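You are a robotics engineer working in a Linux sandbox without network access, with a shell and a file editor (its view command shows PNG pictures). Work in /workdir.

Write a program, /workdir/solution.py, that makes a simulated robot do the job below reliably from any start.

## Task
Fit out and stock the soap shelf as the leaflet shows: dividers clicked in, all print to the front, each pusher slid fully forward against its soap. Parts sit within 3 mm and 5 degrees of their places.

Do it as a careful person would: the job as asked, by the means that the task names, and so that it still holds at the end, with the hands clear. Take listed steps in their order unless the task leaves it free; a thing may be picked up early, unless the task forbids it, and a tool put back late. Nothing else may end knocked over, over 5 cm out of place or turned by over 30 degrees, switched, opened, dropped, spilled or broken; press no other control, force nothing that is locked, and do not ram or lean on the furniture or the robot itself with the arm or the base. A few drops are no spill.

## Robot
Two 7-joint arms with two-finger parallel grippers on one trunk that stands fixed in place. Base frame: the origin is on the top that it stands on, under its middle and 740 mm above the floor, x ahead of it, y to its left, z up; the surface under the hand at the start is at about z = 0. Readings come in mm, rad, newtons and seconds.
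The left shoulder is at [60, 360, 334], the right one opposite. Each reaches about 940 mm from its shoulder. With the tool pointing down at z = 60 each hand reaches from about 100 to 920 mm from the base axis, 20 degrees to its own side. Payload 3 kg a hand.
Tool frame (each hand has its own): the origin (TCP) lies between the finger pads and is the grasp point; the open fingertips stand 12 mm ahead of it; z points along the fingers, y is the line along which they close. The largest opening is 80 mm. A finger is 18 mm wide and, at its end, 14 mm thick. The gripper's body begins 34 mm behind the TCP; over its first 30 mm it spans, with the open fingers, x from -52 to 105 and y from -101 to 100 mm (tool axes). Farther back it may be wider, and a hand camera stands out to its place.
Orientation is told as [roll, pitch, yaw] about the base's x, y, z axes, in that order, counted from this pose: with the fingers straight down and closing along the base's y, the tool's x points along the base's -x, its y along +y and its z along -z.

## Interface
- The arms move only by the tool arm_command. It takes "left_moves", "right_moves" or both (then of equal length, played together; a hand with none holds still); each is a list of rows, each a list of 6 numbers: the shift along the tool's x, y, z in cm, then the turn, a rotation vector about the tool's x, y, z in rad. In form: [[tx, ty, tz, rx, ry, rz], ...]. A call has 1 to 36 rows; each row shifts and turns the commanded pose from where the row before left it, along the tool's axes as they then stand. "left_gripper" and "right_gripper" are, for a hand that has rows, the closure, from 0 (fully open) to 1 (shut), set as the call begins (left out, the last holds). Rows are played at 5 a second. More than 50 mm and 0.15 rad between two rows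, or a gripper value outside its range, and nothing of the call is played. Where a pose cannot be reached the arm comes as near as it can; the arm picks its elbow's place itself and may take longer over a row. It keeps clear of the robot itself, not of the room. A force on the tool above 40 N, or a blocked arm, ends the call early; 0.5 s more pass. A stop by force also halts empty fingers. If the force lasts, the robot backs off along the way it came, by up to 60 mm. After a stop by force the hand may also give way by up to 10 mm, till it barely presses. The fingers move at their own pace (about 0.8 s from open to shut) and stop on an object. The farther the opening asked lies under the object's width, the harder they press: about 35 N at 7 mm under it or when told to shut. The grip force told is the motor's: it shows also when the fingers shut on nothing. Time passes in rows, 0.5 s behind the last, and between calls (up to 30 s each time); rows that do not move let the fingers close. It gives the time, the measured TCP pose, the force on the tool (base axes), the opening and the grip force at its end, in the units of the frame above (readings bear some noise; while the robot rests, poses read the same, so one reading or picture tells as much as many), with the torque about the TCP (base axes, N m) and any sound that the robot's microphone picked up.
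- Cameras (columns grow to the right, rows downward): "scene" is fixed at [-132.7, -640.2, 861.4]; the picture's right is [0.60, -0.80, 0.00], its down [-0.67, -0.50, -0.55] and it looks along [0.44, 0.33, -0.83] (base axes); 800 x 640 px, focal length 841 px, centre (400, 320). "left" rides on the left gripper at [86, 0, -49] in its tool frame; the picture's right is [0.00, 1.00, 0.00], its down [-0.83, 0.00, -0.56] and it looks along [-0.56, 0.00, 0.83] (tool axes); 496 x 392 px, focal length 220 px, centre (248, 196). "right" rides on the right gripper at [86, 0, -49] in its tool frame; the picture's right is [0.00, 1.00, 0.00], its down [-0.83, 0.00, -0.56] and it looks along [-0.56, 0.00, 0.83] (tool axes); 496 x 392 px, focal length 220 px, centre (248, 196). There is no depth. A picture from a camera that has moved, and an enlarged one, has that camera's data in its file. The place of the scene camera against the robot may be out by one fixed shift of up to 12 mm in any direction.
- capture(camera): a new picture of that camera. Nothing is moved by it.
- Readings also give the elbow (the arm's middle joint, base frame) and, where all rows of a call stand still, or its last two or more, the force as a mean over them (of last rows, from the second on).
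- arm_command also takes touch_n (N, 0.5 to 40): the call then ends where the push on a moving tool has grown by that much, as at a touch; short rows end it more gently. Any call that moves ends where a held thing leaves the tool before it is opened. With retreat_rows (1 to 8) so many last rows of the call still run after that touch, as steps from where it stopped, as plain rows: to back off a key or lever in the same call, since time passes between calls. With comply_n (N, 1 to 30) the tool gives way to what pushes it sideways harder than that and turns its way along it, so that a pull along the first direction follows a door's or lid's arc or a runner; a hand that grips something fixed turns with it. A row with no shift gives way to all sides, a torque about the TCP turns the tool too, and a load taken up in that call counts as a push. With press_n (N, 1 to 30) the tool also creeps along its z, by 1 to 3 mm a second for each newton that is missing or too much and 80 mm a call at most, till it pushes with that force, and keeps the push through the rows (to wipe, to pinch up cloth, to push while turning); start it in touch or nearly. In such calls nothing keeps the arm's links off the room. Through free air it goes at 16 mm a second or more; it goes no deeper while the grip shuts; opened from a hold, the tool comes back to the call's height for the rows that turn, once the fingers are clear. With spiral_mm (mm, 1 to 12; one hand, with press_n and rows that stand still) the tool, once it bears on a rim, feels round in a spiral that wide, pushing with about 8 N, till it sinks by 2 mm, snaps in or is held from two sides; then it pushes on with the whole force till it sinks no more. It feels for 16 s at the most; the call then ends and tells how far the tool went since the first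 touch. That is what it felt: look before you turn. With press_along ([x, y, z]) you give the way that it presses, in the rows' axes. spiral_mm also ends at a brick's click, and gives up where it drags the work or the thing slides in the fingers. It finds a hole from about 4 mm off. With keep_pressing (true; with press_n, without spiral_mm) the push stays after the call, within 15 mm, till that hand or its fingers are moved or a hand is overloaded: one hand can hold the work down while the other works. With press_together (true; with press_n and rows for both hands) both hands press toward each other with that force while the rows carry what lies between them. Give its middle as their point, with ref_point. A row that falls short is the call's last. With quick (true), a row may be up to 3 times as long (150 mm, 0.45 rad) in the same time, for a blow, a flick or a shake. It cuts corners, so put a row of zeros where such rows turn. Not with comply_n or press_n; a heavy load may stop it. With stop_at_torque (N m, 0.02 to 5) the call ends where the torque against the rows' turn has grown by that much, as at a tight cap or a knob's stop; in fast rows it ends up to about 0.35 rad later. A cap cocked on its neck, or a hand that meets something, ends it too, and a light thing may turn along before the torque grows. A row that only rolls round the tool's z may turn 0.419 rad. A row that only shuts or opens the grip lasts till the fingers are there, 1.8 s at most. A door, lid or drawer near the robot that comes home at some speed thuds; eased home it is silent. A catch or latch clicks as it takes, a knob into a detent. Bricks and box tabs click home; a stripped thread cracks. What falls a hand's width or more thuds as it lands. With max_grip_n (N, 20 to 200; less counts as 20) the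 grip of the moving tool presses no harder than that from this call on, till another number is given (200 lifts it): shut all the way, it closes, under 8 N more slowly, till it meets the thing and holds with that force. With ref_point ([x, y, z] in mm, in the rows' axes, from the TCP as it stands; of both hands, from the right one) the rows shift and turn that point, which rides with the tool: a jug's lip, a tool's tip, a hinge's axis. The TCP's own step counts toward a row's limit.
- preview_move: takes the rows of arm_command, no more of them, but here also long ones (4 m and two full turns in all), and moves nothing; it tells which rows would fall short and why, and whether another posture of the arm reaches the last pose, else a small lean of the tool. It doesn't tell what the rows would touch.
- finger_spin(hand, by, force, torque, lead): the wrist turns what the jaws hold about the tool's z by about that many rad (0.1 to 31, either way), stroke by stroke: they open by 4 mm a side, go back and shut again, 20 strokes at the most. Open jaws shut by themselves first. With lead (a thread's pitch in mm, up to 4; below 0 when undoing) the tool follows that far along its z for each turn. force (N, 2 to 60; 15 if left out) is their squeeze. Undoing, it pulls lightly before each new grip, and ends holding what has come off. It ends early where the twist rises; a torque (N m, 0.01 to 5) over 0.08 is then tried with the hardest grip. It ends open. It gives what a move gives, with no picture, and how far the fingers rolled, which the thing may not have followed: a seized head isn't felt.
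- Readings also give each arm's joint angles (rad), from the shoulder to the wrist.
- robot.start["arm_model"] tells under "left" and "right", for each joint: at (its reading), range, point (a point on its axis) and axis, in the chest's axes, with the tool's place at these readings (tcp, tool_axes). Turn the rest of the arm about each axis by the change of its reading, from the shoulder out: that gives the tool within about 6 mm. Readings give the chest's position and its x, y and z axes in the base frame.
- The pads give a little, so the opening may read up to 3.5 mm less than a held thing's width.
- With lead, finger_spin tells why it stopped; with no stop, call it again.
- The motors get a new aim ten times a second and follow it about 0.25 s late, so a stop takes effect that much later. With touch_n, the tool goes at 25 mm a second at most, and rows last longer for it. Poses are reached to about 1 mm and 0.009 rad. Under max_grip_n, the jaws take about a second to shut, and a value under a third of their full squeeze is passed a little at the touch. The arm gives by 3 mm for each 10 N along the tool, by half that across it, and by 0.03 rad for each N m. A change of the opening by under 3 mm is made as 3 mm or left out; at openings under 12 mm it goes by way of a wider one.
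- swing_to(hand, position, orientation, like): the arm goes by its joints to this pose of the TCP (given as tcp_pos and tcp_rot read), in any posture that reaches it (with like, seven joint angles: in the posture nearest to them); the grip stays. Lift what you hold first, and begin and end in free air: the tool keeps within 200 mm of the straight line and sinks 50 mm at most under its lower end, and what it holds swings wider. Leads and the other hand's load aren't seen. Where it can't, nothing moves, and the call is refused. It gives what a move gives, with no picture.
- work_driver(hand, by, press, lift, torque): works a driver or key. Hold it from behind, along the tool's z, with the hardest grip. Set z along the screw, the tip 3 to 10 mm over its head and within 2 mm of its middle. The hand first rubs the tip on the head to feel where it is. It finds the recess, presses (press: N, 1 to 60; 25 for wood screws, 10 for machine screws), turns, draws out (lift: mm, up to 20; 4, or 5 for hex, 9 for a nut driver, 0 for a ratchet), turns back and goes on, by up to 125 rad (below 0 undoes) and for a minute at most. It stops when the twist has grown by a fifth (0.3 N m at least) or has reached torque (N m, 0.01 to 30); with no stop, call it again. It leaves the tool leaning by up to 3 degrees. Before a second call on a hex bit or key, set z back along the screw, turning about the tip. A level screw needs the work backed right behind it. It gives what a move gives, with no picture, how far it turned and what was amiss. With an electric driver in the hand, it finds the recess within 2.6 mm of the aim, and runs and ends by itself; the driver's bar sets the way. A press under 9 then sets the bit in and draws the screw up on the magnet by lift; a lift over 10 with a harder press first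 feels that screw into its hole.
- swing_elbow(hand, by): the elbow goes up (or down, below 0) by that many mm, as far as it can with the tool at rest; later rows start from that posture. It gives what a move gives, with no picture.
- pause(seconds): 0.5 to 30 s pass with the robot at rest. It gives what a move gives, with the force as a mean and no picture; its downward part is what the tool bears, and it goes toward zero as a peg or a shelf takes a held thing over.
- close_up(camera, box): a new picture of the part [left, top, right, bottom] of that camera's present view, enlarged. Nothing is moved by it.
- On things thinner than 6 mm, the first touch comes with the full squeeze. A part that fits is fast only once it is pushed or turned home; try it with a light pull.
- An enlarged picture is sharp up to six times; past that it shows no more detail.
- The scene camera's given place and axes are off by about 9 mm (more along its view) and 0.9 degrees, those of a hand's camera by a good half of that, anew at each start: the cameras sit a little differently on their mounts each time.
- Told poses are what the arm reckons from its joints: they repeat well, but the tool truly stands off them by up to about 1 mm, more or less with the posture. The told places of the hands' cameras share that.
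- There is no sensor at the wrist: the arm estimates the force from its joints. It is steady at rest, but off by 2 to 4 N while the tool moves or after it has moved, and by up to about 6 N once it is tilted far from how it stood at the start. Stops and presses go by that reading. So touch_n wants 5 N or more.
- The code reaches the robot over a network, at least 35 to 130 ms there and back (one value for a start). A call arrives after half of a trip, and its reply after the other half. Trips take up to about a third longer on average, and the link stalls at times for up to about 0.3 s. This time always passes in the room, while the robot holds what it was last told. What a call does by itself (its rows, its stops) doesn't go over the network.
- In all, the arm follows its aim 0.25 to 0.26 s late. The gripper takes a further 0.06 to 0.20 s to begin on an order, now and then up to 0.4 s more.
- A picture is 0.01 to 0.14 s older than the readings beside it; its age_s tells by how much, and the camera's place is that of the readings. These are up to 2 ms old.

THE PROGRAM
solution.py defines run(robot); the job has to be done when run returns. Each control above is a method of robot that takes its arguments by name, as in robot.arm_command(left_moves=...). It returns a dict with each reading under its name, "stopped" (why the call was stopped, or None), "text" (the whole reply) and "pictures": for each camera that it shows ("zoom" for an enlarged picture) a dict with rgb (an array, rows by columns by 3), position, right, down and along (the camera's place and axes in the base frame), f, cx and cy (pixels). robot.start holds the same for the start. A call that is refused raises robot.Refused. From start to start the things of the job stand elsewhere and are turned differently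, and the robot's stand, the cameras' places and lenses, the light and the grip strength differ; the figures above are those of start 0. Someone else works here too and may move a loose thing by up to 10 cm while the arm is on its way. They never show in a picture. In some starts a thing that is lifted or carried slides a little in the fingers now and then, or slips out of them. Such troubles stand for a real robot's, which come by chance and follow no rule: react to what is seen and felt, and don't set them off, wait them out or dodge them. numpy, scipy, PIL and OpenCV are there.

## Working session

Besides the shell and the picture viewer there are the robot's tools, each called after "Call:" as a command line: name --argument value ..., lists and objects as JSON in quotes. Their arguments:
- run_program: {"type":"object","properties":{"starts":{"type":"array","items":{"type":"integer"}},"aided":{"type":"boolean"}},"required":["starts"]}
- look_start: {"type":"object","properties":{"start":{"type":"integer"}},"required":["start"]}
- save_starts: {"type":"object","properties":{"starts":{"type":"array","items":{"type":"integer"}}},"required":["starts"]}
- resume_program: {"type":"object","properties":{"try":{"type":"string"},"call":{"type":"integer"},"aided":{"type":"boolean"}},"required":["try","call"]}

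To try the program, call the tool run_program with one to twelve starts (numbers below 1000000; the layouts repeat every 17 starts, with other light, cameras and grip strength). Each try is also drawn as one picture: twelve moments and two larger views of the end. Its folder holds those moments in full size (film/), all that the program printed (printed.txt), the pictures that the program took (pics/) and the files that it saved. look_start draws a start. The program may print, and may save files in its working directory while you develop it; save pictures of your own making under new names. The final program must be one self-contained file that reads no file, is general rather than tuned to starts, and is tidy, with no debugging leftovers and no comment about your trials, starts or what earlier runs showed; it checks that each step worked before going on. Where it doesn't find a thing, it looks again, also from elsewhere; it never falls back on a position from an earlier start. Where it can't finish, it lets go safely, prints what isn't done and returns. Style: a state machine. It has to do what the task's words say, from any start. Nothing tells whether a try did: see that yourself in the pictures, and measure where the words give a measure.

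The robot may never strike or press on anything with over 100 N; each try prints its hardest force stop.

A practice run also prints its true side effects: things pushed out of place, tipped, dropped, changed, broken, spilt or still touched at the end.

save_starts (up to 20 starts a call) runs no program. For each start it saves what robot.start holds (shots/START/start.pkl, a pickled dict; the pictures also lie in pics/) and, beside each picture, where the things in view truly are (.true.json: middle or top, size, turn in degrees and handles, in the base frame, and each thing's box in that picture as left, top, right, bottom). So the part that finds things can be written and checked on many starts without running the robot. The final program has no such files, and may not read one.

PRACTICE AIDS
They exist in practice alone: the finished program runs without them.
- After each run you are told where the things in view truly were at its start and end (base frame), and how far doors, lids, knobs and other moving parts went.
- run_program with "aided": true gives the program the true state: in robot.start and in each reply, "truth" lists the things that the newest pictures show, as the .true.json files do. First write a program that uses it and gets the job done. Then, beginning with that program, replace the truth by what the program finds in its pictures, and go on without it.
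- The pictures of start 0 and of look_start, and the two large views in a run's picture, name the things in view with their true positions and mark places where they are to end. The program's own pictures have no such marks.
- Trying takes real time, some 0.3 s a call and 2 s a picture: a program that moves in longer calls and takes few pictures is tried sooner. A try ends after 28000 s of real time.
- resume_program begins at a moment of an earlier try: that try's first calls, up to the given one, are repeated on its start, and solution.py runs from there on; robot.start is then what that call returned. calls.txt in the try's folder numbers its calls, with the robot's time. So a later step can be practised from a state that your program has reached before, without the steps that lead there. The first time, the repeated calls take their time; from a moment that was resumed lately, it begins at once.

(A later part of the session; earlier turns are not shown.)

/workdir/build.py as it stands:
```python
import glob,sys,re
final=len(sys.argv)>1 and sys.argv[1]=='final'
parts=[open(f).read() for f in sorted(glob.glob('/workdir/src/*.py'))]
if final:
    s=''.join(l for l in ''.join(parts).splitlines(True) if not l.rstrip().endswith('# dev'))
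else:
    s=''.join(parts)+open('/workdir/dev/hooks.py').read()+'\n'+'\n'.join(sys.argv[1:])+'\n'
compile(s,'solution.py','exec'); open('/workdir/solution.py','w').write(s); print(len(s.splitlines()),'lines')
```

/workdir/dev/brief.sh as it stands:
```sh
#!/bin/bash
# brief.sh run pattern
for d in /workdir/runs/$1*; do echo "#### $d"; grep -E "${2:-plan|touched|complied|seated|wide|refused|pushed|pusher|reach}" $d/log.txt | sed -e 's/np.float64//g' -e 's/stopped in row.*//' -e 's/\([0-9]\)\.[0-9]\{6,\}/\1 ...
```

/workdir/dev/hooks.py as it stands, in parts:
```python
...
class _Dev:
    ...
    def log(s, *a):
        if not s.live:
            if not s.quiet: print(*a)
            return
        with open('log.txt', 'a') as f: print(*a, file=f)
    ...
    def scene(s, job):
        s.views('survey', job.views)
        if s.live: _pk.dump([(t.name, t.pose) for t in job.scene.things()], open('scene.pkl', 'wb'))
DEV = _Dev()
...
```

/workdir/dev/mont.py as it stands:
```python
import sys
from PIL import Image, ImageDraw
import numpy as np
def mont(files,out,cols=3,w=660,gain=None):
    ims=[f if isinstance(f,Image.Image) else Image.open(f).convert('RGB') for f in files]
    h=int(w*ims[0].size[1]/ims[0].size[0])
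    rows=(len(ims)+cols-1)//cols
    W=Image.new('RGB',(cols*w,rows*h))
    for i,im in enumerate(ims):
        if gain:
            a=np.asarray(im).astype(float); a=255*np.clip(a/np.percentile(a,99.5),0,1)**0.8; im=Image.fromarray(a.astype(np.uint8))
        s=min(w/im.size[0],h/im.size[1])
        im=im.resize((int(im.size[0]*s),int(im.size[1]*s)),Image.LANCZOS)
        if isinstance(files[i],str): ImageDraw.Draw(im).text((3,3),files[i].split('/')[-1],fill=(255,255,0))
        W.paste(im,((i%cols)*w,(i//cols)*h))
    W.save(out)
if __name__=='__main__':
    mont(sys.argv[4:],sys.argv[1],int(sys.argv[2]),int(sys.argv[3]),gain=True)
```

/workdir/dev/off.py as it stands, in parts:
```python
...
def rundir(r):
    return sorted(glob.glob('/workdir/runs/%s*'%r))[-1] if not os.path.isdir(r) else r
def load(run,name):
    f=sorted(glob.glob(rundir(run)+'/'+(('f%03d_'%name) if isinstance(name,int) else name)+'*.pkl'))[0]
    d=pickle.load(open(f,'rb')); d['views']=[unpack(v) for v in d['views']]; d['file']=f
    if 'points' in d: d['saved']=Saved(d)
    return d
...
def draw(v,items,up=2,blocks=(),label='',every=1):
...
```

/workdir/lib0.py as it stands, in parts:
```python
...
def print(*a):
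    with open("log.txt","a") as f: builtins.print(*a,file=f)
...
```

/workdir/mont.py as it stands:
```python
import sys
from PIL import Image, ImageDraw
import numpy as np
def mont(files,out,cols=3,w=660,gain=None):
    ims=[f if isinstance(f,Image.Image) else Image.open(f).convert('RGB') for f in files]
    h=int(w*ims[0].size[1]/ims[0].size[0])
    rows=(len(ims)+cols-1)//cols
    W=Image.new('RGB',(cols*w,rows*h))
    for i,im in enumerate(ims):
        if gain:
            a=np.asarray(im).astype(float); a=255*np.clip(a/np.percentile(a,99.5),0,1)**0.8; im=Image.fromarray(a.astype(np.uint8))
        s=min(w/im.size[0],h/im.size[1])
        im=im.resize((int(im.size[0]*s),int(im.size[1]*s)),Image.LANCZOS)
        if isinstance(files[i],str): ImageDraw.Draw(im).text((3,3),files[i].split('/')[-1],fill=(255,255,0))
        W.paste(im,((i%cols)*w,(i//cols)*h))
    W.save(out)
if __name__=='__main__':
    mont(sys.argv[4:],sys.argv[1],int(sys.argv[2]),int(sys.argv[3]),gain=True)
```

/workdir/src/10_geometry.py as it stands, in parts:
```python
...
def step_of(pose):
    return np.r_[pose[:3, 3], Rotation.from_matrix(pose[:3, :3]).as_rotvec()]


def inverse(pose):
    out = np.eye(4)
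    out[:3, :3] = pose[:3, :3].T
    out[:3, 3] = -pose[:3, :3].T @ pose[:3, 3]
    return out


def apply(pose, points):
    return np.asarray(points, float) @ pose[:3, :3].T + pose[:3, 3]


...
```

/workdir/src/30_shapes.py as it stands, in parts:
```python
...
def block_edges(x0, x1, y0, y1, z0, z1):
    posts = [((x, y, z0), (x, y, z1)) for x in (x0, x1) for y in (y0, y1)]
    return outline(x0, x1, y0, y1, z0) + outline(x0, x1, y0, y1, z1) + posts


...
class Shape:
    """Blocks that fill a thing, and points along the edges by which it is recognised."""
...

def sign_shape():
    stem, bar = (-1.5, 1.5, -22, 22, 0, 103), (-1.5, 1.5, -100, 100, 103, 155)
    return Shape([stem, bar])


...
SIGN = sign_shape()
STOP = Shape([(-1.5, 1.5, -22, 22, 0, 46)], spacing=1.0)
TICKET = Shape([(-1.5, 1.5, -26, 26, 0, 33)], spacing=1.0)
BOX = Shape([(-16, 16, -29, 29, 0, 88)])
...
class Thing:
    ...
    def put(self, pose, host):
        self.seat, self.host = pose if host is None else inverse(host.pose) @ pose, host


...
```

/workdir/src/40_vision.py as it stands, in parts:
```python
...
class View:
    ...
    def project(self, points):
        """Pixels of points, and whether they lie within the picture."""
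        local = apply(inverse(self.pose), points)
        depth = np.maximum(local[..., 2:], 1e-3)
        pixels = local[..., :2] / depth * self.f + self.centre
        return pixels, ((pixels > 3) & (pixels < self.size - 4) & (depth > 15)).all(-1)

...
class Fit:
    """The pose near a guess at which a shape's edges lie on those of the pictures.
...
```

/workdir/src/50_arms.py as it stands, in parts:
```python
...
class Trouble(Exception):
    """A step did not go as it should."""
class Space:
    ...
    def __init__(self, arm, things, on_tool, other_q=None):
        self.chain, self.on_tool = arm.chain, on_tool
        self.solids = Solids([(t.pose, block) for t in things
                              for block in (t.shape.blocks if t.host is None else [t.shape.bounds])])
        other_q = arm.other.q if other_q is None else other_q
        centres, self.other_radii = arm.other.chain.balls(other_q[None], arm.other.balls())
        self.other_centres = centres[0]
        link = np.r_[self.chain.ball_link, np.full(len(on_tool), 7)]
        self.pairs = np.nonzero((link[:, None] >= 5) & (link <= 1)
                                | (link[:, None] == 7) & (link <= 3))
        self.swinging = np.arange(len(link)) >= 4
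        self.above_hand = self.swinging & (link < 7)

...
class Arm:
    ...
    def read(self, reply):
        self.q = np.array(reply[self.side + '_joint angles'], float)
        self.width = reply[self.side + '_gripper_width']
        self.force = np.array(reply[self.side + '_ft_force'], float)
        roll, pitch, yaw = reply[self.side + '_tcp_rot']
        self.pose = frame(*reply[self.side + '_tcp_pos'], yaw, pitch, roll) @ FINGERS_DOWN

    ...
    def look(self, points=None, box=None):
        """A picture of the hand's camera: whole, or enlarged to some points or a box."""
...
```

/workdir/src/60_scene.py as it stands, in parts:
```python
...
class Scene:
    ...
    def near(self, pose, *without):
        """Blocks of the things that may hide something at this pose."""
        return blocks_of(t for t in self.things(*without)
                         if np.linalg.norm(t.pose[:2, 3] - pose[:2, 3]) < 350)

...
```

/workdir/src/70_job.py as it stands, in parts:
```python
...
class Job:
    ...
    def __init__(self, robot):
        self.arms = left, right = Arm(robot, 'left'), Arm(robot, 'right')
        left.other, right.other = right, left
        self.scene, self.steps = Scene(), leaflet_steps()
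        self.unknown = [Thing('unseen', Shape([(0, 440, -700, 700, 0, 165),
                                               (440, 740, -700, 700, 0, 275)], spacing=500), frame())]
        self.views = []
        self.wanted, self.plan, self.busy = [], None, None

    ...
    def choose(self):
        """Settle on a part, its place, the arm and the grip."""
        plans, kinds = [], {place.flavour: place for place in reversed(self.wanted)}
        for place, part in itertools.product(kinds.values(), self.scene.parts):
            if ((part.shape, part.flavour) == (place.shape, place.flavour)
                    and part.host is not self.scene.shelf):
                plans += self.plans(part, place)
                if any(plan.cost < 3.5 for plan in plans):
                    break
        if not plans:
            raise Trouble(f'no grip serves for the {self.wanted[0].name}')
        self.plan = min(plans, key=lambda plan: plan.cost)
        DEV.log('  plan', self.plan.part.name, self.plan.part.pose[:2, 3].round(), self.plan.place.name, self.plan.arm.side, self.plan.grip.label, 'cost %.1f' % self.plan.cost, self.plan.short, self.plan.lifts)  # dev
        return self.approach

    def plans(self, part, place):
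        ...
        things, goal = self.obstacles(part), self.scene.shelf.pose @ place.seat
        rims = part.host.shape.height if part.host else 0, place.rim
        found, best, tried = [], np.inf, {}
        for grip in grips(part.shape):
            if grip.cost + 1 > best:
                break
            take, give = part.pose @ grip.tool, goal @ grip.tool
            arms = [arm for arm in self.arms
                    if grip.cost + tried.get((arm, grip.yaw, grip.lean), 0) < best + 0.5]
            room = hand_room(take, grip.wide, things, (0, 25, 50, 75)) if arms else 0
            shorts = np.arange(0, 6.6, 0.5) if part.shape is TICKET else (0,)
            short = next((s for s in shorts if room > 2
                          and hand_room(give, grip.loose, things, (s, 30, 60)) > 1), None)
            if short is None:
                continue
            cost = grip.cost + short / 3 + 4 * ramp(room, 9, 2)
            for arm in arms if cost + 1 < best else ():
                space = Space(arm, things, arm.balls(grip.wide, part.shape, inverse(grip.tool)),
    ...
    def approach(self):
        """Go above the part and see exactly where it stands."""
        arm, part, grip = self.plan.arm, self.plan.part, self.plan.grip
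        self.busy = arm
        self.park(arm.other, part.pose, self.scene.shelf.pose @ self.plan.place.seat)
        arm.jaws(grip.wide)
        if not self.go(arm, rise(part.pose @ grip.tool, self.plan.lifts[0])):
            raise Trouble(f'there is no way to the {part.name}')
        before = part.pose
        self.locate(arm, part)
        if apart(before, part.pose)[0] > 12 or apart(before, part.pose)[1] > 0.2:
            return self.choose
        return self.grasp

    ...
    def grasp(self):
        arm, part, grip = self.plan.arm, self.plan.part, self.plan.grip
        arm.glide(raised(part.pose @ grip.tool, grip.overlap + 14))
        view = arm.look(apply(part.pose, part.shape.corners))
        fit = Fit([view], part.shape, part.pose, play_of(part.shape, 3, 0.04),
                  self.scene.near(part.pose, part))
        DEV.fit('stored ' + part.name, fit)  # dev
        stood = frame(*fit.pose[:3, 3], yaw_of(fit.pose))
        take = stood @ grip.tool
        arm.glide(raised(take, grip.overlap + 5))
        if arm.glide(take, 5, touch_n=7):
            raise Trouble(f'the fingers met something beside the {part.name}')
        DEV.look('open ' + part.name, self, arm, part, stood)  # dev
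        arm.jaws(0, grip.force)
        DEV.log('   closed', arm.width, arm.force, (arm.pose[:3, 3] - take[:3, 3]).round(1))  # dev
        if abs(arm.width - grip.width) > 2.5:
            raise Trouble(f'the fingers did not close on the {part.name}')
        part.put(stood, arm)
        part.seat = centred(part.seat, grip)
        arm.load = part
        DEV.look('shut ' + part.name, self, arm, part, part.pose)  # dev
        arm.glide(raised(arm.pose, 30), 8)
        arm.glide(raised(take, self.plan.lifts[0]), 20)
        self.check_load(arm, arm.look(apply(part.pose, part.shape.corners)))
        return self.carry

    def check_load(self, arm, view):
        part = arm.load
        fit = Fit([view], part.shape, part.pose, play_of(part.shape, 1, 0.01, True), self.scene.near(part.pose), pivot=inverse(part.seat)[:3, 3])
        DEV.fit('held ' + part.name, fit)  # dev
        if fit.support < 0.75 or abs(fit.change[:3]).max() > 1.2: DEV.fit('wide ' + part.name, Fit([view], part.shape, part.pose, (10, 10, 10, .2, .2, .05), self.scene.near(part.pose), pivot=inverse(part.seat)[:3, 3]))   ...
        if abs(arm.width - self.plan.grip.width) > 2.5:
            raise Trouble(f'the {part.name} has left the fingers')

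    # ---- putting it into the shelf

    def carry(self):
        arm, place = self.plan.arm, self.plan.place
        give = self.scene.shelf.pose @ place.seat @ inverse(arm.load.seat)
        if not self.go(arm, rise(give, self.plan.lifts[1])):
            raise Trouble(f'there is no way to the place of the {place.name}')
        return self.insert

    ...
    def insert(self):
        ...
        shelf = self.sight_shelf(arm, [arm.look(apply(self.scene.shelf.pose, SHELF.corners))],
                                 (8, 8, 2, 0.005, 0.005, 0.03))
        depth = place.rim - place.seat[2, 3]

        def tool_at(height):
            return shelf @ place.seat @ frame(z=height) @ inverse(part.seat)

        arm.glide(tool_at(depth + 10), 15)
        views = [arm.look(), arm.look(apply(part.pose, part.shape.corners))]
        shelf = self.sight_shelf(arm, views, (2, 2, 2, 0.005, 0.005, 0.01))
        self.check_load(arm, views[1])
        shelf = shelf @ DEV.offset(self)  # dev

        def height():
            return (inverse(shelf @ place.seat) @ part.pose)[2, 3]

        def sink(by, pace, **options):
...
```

```bash
cd /workdir && grep -E "^other" runs/020_start15/log.txt | sed -e "s/[{}',]//g" -e 's/it found no way there; nothing moved/way/' -e 's/otherbase://' -e 's/other:* //g' -e 's/ dq.*//' | awk '$1<72' | cut -d' ' -f2- | paste -sd'|'; grep -E "^own" runs/020_start15/log.txt | sed -e "s/[{}',]//g" -e 's/it found no way there; nothing moved/way/' -e 's/ownbase://' -e 's/own:* //g' -e 's/ dq.*//' | cut -d' ' -f2- | paste -sd'|'
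```

```text
r (28 12 5)  (86 22) ok|l (29 25 2)  (38 24) NO way|l (45 22 2)  (30 22) ok|r (35 11 5)  (56 22) ok|r (35 10 7)  (79 22) ok|r (35 11 5)  (116 24) ok|r (36 11 5)  (100 22) ok|r (37 11 5)  (139 12) ok|r (37 25 0)  (67 17) ok|l (38 21 2)  (42 21) ok|r (38 11 5)  (63 21) ok|r (38 12 5)  (65 22) ok|r (40 12 0)  (141 12) ok|l (45 22 1)  (41 22) ok|l (42 21 2)  (56 21) ok|r (42 12 5)  (89 21) ok|r (43 11 5)  (123 22) ok|r (44 14 7)  (103 17) ok|r (48 11 5)  (105 21) ok|r (50 11 7)  (168 24) ok|r (52 14 5)  (65 22) ok|r (52 12 5)  (109 24) ok|r (53 12 5)  (136 17) ok|r (53 12 4)  (91 17) ok|r (60 21 1)  (54 21) ok|l (57 21 2)  (77 22) ok|r (58 14 5)  (90 17) ok|r (59 11 7)  (148 21) ok|l (60 25 2)  (80 24) NO way|r (60 11 7)  (115 22) ok|l (66 16 2)  (84 24) ok|l (68 25 2)  (68 17) ok|l (69 17 2)  (122 17) ok|r (70 11 7)  (130 21) ok|r (70 12 5)  (141 21) ok|l (71 22 2)  (142 22) ok|l (71 22 1)  (73 22) ok
l (36 15 2)  (5 22) ok|l (9 22 2)  (58 4) NO way|r (10 22 2)  (63 22) ok|l (11 22 2)  (75 22) NO way|r (14 22 0)  (70 22) NO way|r (52 15 2)  (15 22) ok|r (15 22 0)  (60 22) NO way|r (22 22 0)  (58 22) ok|l (29 22 1)  (23 22) ok|l (27 22 2)  (77 22) ok|r (28 22 0)  (57 22) ok|r (31 22 1)  (52 22) ok|l (61 22 1)  (33 22) ok|l (35 22 2)  (78 22) ok|l (36 15 0)  (81 24) ok|r (36 25 2)  (63 25) ok|r (37 22 0)  (73 22) ok|l (38 25 2)  (64 24) ok|l (40 17 1)  (44 22) ok|l (70 22 2)  (40 22) ok|l (42 22 2)  (89 4) ok|r (44 21 1)  (62 21) ok|r (44 22 0)  (85 21) ok|l (45 22 2)  (64 4) NO way|r (45 22 0)  (90 22) ok|r (56 22 1)  (46 22) ok|l (48 25 2)  (82 24) ok|l (50 22 2)  (85 22) ok|l (52 22 2)  (74 4) NO way|l (53 22 0)  (78 21) ok|r (55 17 0)  (84 4) ok|r (83 22 1)  (55 22) ok|r (55 25 2)  (75 17) ok|l (56 24 2)  (90 24) ok|r (94 25 0)  (56 4) NO way|r (57 25 2)  (90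 17) ok|l (66 21 2)  (58 21) ok|r (59 15 0)  (89 21) ok|r (60 17 0)  (86 4) ok|l (99 17 2)  (61 4) NO way|l (61 22 2)  (85 22) ok|l (61 25 0)  (83 4) ok|l (72 17 1)  (61 17) ok|r (61 25 2)  (90 24) ok|r (63 21 0)  (88 21) ok|l (64 15 0)  (79 24) ok|r (65 24 0)  (100 24) ok|l (66 21 1)  (71 21) ok|l (66 15 0)  (130 24) ok|r (82 22 1)  (66 22) ok|r (67 22 1)  (75 22) ok|l (68 22 1)  (91 22) ok|r (68 21 0)  (93 21) NO way|r (68 25 2)  (87 25) ok|l (69 25 0)  (82 17) ok|r (73 25 0)  (69 4) NO way
```

```bash
cd /workdir/dev && cat > t14.py <<'EOF'
from off import *
ims=[]
for run,k in (('017',46),('017',54),('017',47),('017',55)):
    d=load(run,k); v=d['views'][0]
    for pt in ((0,22,46),(0,-22,46),(0,22,0 if k in(47,55) else 12),(0,-22,0 if k in(47,55) else 12)):
        px,ok=v.project(apply(d['pose'],np.array([pt],float)))
        if not ok[0]: continue
        im=draw(v,[(d['saved'],d['pose'])],8,d['blocks'],'',2); u=(px[0]+.5)*8
        ims.append(im.crop((int(u[0]-160),int(u[1]-160),int(u[0]+160),int(u[1]+160))))
mont(ims,'/workdir/v/a.png',4,300)
EOF
python3 t14.py
```

```text
(no output)
```

View /workdir/v/a.png

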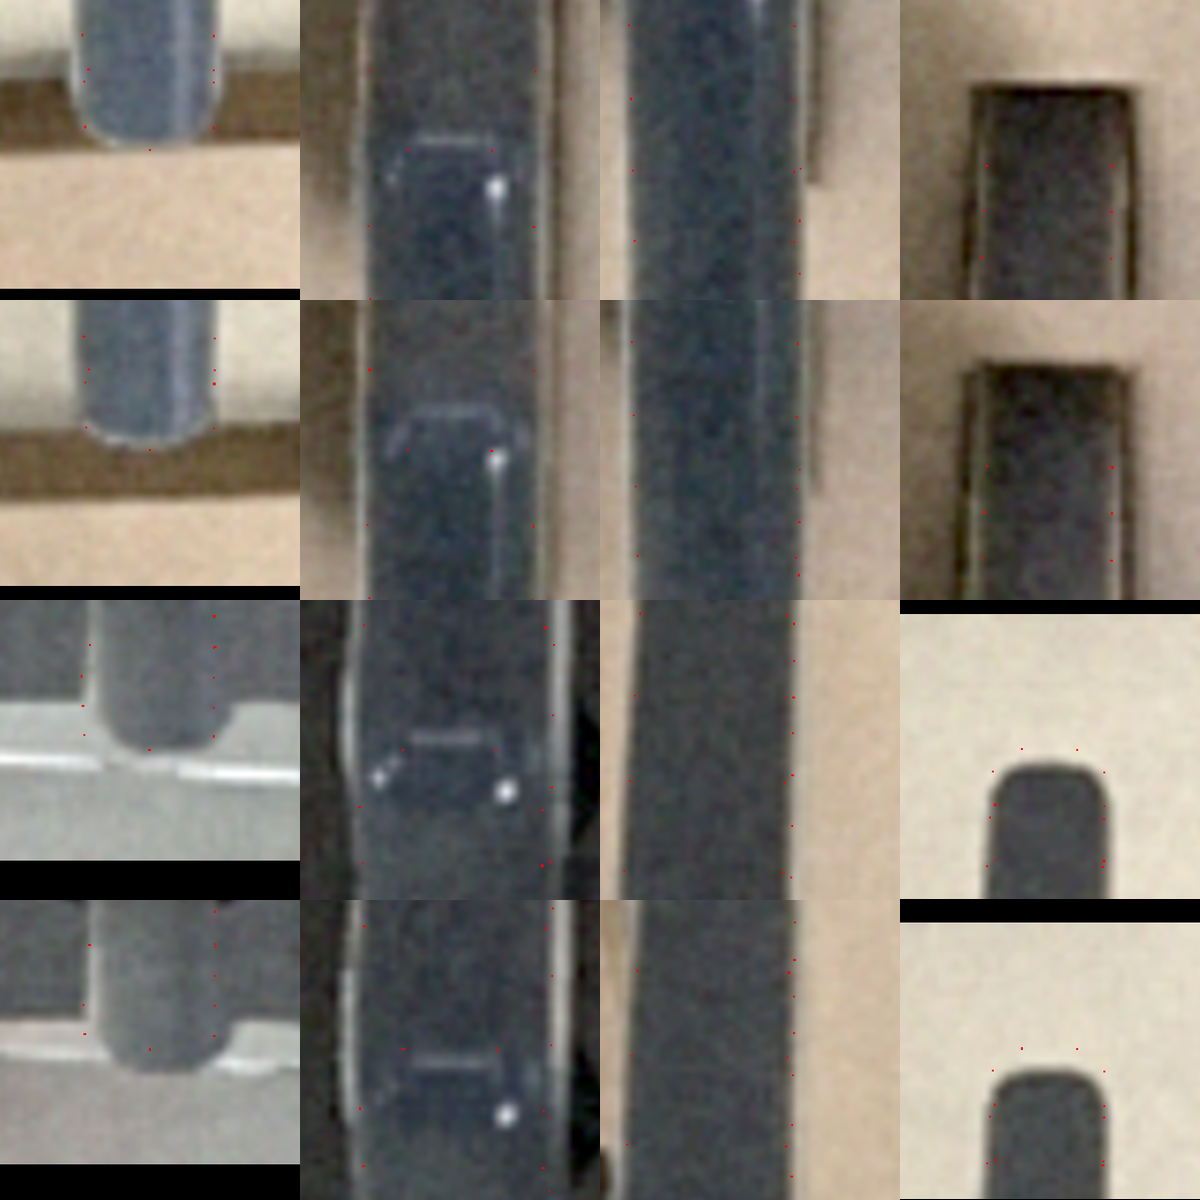

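```bash
cd /workdir
python3 - <<'EOF'
p='/workdir/src/30_shapes.py'; s=open(p).read()
s=s.replace('''def sign_shape():''','''def plate_shape(width, height):
    """A plate with softened edges. Seen edge-on, only its corners tell where it is: they count most."""
    block = (-1.5, 1.5, -width / 2, width / 2, 0, height)
    corners = [((-0.8, y, z), (0.8, y, z)) for y in (0.27 - width / 2, width / 2 - 0.27)
               for z in (0.27, height - 0.27)]
    return Shape([block], [e for e in block_edges(*block) if e[0][0] == e[1][0]] + 5 * corners, 1.0)


def sign_shape():''')
s=s.replace("""STOP = Shape([(-1.5, 1.5, -22, 22, 0, 46)], spacing=1.0)
TICKET = Shape([(-1.5, 1.5, -26, 26, 0, 33)], spacing=1.0)""","""STOP = plate_shape(44, 46)
TICKET = plate_shape(52, 33)""")
open(p,'w').write(s)
EOF
cd dev; cat > t14.py <<'EOF'
from off import *
for run in ('017','019_start13','019_start15'):
  fs=sorted(glob.glob(rundir(run)+'/f*stop.pkl'))
  for f in fs:
    k=int(os.path.basename(f)[1:4]); d=load(run,k)
    if 'placed' in f or 'wide' in f: continue
    sp=(2,2,1,.02,.02,.02) if 'stored' in f else (1,3,3,.01,.01,.02)
    fit=Fit(d['views'],STOP,d['guess'],sp,d['blocks'],d['pivot'])
    print(run,os.path.basename(f),'%.2f'%fit.support,fit.change*(1,1,1,1e3,1e3,1e3),'old',step_of(inverse(d['guess'])@d['pose'])[:3])
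EOF
python3 t14.py; ../dev/brief.sh 019 "plan front|touched front|seated" | grep -A6 "plan front" | grep -v soap | head -40
```

```text
017 f046_stored_front_stop.pkl 0.98 [ 0.31  0.89  0.48  3.09 -0.79 -3.28] old [0.33 0.75 0.17]
017 f047_held_front_stop.pkl 0.88 [  0.28  -0.45   0.64   3.72   0.74 -16.43] old [ 0.25 -0.07  0.26]
017 f050_held_front_stop.pkl 0.88 [ 0.2   1.36  0.3  -7.31  8.72 -3.42] old [-0.21 -0.06  0.11]
017 f054_stored_front_stop.pkl 0.96 [-0.16  1.03  0.68  4.37  3.42 -3.12] old [-0.13  0.97  0.25]
017 f055_held_front_stop.pkl 0.90 [  0.28  -0.74   0.94   3.11  -1.27 -15.2 ] old [ 0.33 -0.23  0.13]
017 f058_held_front_stop.pkl 0.90 [-0.04 -1.53  2.2   4.04  4.51 -1.29] old [-0.25 -0.02  0.39]
017 f062_stored_front_stop.pkl 0.93 [-0.19 -0.33  0.39  1.2   9.83 -5.48] old [-0.21 -0.11  0.32]
017 f063_held_front_stop.pkl 0.87 [-0.11 -0.24  1.19 -0.97 -7.82 -2.5 ] old [ 0.24 -0.35  0.28]
017 f066_held_front_stop.pkl 0.95 [-0.16 -0.27  1.08 -2.28 -8.57 -1.8 ] old [ 0.23 -0.13  0.43]
019_start13 f049_stored_front_stop.pkl 0.96 [ 0.07  1.11  0.74 -8.56  2.01  3.3 ] old [0.09 1.52 0.7 ]
019_start13 f050_held_front_stop.pkl 0.91 [  0.46   0.01   0.24   5.77   1.58 -13.56] old [ 0.38 -0.25  0.1 ]
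019_start13 f053_held_front_stop.pkl 0.88 [ 0.33 -1.03  0.49  1.42 11.52 -5.31] old [-0.1  -0.03  0.26]
019_start13 f057_stored_front_stop.pkl 0.98 [ 0.1   0.83  0.32  1.17 -0.32 -4.78] old [0.1  1.1  0.14]
019_start13 f058_held_front_stop.pkl 0.89 [  0.44  -0.45   1.01   1.64   1.13 -12.81] old [0.36 0.13 0.37]
019_start13 f061_held_front_stop.pkl 0.81 [  0.41  -1.13   2.27   4.43  -1.17 -13.17] old [0.49 0.04 0.4 ]
019_start13 f066_stored_front_stop.pkl 0.94 [ 0.74 -0.36  0.99  2.16 -7.63  1.17] old [0.82 0.17 0.47]
019_start13 f067_held_front_stop.pkl 0.82 [ 0.1  -0.76  0.68  1.3  -6.53 -3.69] old [ 0.42 -0.64  0.12]
019_start13 f071_held_front_stop.pkl 0.89 [ 0.04 -0.7   0.75  0.52 -9.25 -6.07] old [ 0.12 -0.69  0.05]
019_start15 f046_stored_front_stop.pkl 0.97 [ 0.33  1.11  0.66  1.17 -6.24 -1.77] old [0.35 0.81 0.23]
019_start15 f047_held_front_stop.pkl 0.75 [-0.01 -0.41  0.87  5.35  0.97  0.77] old [-0.07  0.2   0.33]
019_start15 f050_held_front_stop.pkl 0.82 [ 0.06  1.56  0.12 -1.9   1.85  1.28] old [0.01 0.14 0.09]
019_start15 f054_stored_front_stop.pkl 0.98 [ 0.34  0.42  0.42  5.76 -7.37 -8.55] old [0.33 0.39 0.17]
019_start15 f055_held_front_stop.pkl 0.87 [ 0.05 -0.27  0.58 -0.1   0.05 -1.03] old [0.04 0.2  0.25]
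019_start15 f058_held_front_stop.pkl 0.93 [  0.25  -0.     0.4    1.04  -4.8  -10.94] old [ 0.13  0.11 -0.07]
019_start15 f062_stored_front_stop.pkl 0.96 [-0.43 -1.01  0.37  8.3   6.03 -0.64] old [-0.48 -0.56  0.2 ]
019_start15 f063_held_front_stop.pkl 0.94 [ -0.26   0.22   1.25   1.6    5.26 -12.07] old [ 0.15 -0.14  0.49]
019_start15 f066_held_front_stop.pkl 0.83 [-0.14 -0.83  0.71  0.49  7.15 -5.8 ] old [-0.13 -0.31  0.47]
  plan front stop [ 363. -344.] front stop left (90, 15, 0, 0) cost 2.0 0 [(121), (113.0)]
   touched front stop (0, 0) [0.34 0.38 1.42] 15.0
   seated [0.35 0.28 1.32] 
  plan front stop [ 404. -336.] front stop left (90, 15, 0, 0) cost 1.5 0 [(121.0), (113.0)]
   touched front stop (0, 0) [-0.15  0.39 12.94] 15.0
   seated [-0.68  0.43  0.34] 
  plan front stop [ 443. -328.] front stop right (-90, 15, 36, 0) cost 4.2 0 [(121.0), (113.0)]
   touched front stop (0, 0) [-0.06  0.59  0.81] 15.0
   seated [-0.06  0.59  0.81] 
   seated [-0.2   0.22  0.05] 
   seated [-0.27  0.68  0.85] 
   seated [0.02 0.78 0.17] 
   seated [ 0.2   0.71 -1.66] 
--
  plan front stop [ 369. -336.] front stop left (90, 10, 0, 0) cost 2.1 0 [(121), (113.0)]
   touched front stop (0, 0) [-0.23 -0.15 12.23] 15.0
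   seated [0.29 0.06 0.33] 
  plan front stop [ 411. -337.] front stop left (90, 15, 0, 0) cost 1.7 0 [(121.0), (113.0)]
   touched front stop (0, 0) [-0.43  0.28 12.78] 15.0
   touched front stop (0, 1.6) [-0.32  1.41  0.68] 15.0
   seated [-0.32  1.41  0.68] 
  plan front stop [ 451. -337.] front stop left (-90, 21, 0, 0) cost 0.0 0 [(121.0), (113.0)]
   touched front stop (0, 0) [-0.27 -0.21  0.59] 15.0
   seated [-0.27 -0.21  0.59] 
   seated [ 0.09  0.77 -0.39] 
   seated [0.55 0.68 0.24] 
   seated [ 0.2  -0.02 -0.43] 
   seated [-0.24 -0.26 -0.34] 
```

```bash
cd /workdir && python3 - <<'EOF'
p='/workdir/src/70_job.py'; s=open(p).read()
a=s.index("    def check_load"); b=s.index("    # ---- putting it")
s=s[:a]+'''    def check_load(self, arm, view, adopt=False):
        part = arm.load
        closing = abs(part.seat[1, :3])
        fits = [Fit([view], part.shape, part.pose, np.r_[0.7 + shift * (1 - closing), 0.015 + tilt * closing],
                    self.scene.near(part.pose), pivot=inverse(part.seat)[:3, 3])
                for shift, tilt in ((1.5, 0), (12, 0.3))]
        DEV.fit('held ' + part.name, fits[0])  # dev
        if fits[1].support > fits[0].support + 0.05 or fits[0].support < 0.6: DEV.fit('wide ' + part.name, fits[1])  # dev
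        if abs(arm.width - self.plan.grip.width) > 2.5:
            raise Trouble(f'the {part.name} has left the fingers')
        if adopt and part.shape in (BOX, STOP, TICKET) and fits[0].support > 0.7:
            part.put(fits[0].pose, arm)

'''+s[b:]
s=s.replace("self.check_load(arm, arm.look(apply(part.pose, part.shape.corners)))","self.check_load(arm, arm.look(apply(part.pose, part.shape.corners * 1.2 - (0, 0, 8))), True)")
s=s.replace("views = [arm.look(), arm.look(apply(part.pose, part.shape.corners))]","views = [arm.look(), arm.look(apply(part.pose, part.shape.corners * 1.2 - (0, 0, 8)))]")
s=s.replace("""            raise Trouble(f'there is no way to the {part.name}')
""","""            self.barred.add((arm, part, grip.yaw, grip.lean))
            return self.choose
""")
s=s.replace("""self.wanted, self.plan, self.busy = [], None, None""","""self.wanted, self.plan, self.busy, self.barred = [], None, None, set()""")
s=s.replace("""                    if grip.cost + tried.get((arm, grip.yaw, grip.lean), 0) < best + 0.5]""","""                    if grip.cost + tried.get((arm, grip.yaw, grip.lean), 0) < best + 0.5
                    and (arm, part, grip.yaw, grip.lean) not in self.barred]""")
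s=s.replace("""        if not plans:
""","""        if not plans: DEV.log('SKIP', self.wanted[0].name); self.wanted[0].part = 1; return self.next_step  # dev
        if not plans:
""")
open(p,'w').write(s)
p='/workdir/src/50_arms.py'; s=open(p).read()
s=s.replace("""        self.other_centres = centres[0]
""","""        self.other_centres = centres[0]
        self.other_radii[2] += 20
""")
open(p,'w').write(s)
EOF
python3 build.py
```

```text
1686 lines
```

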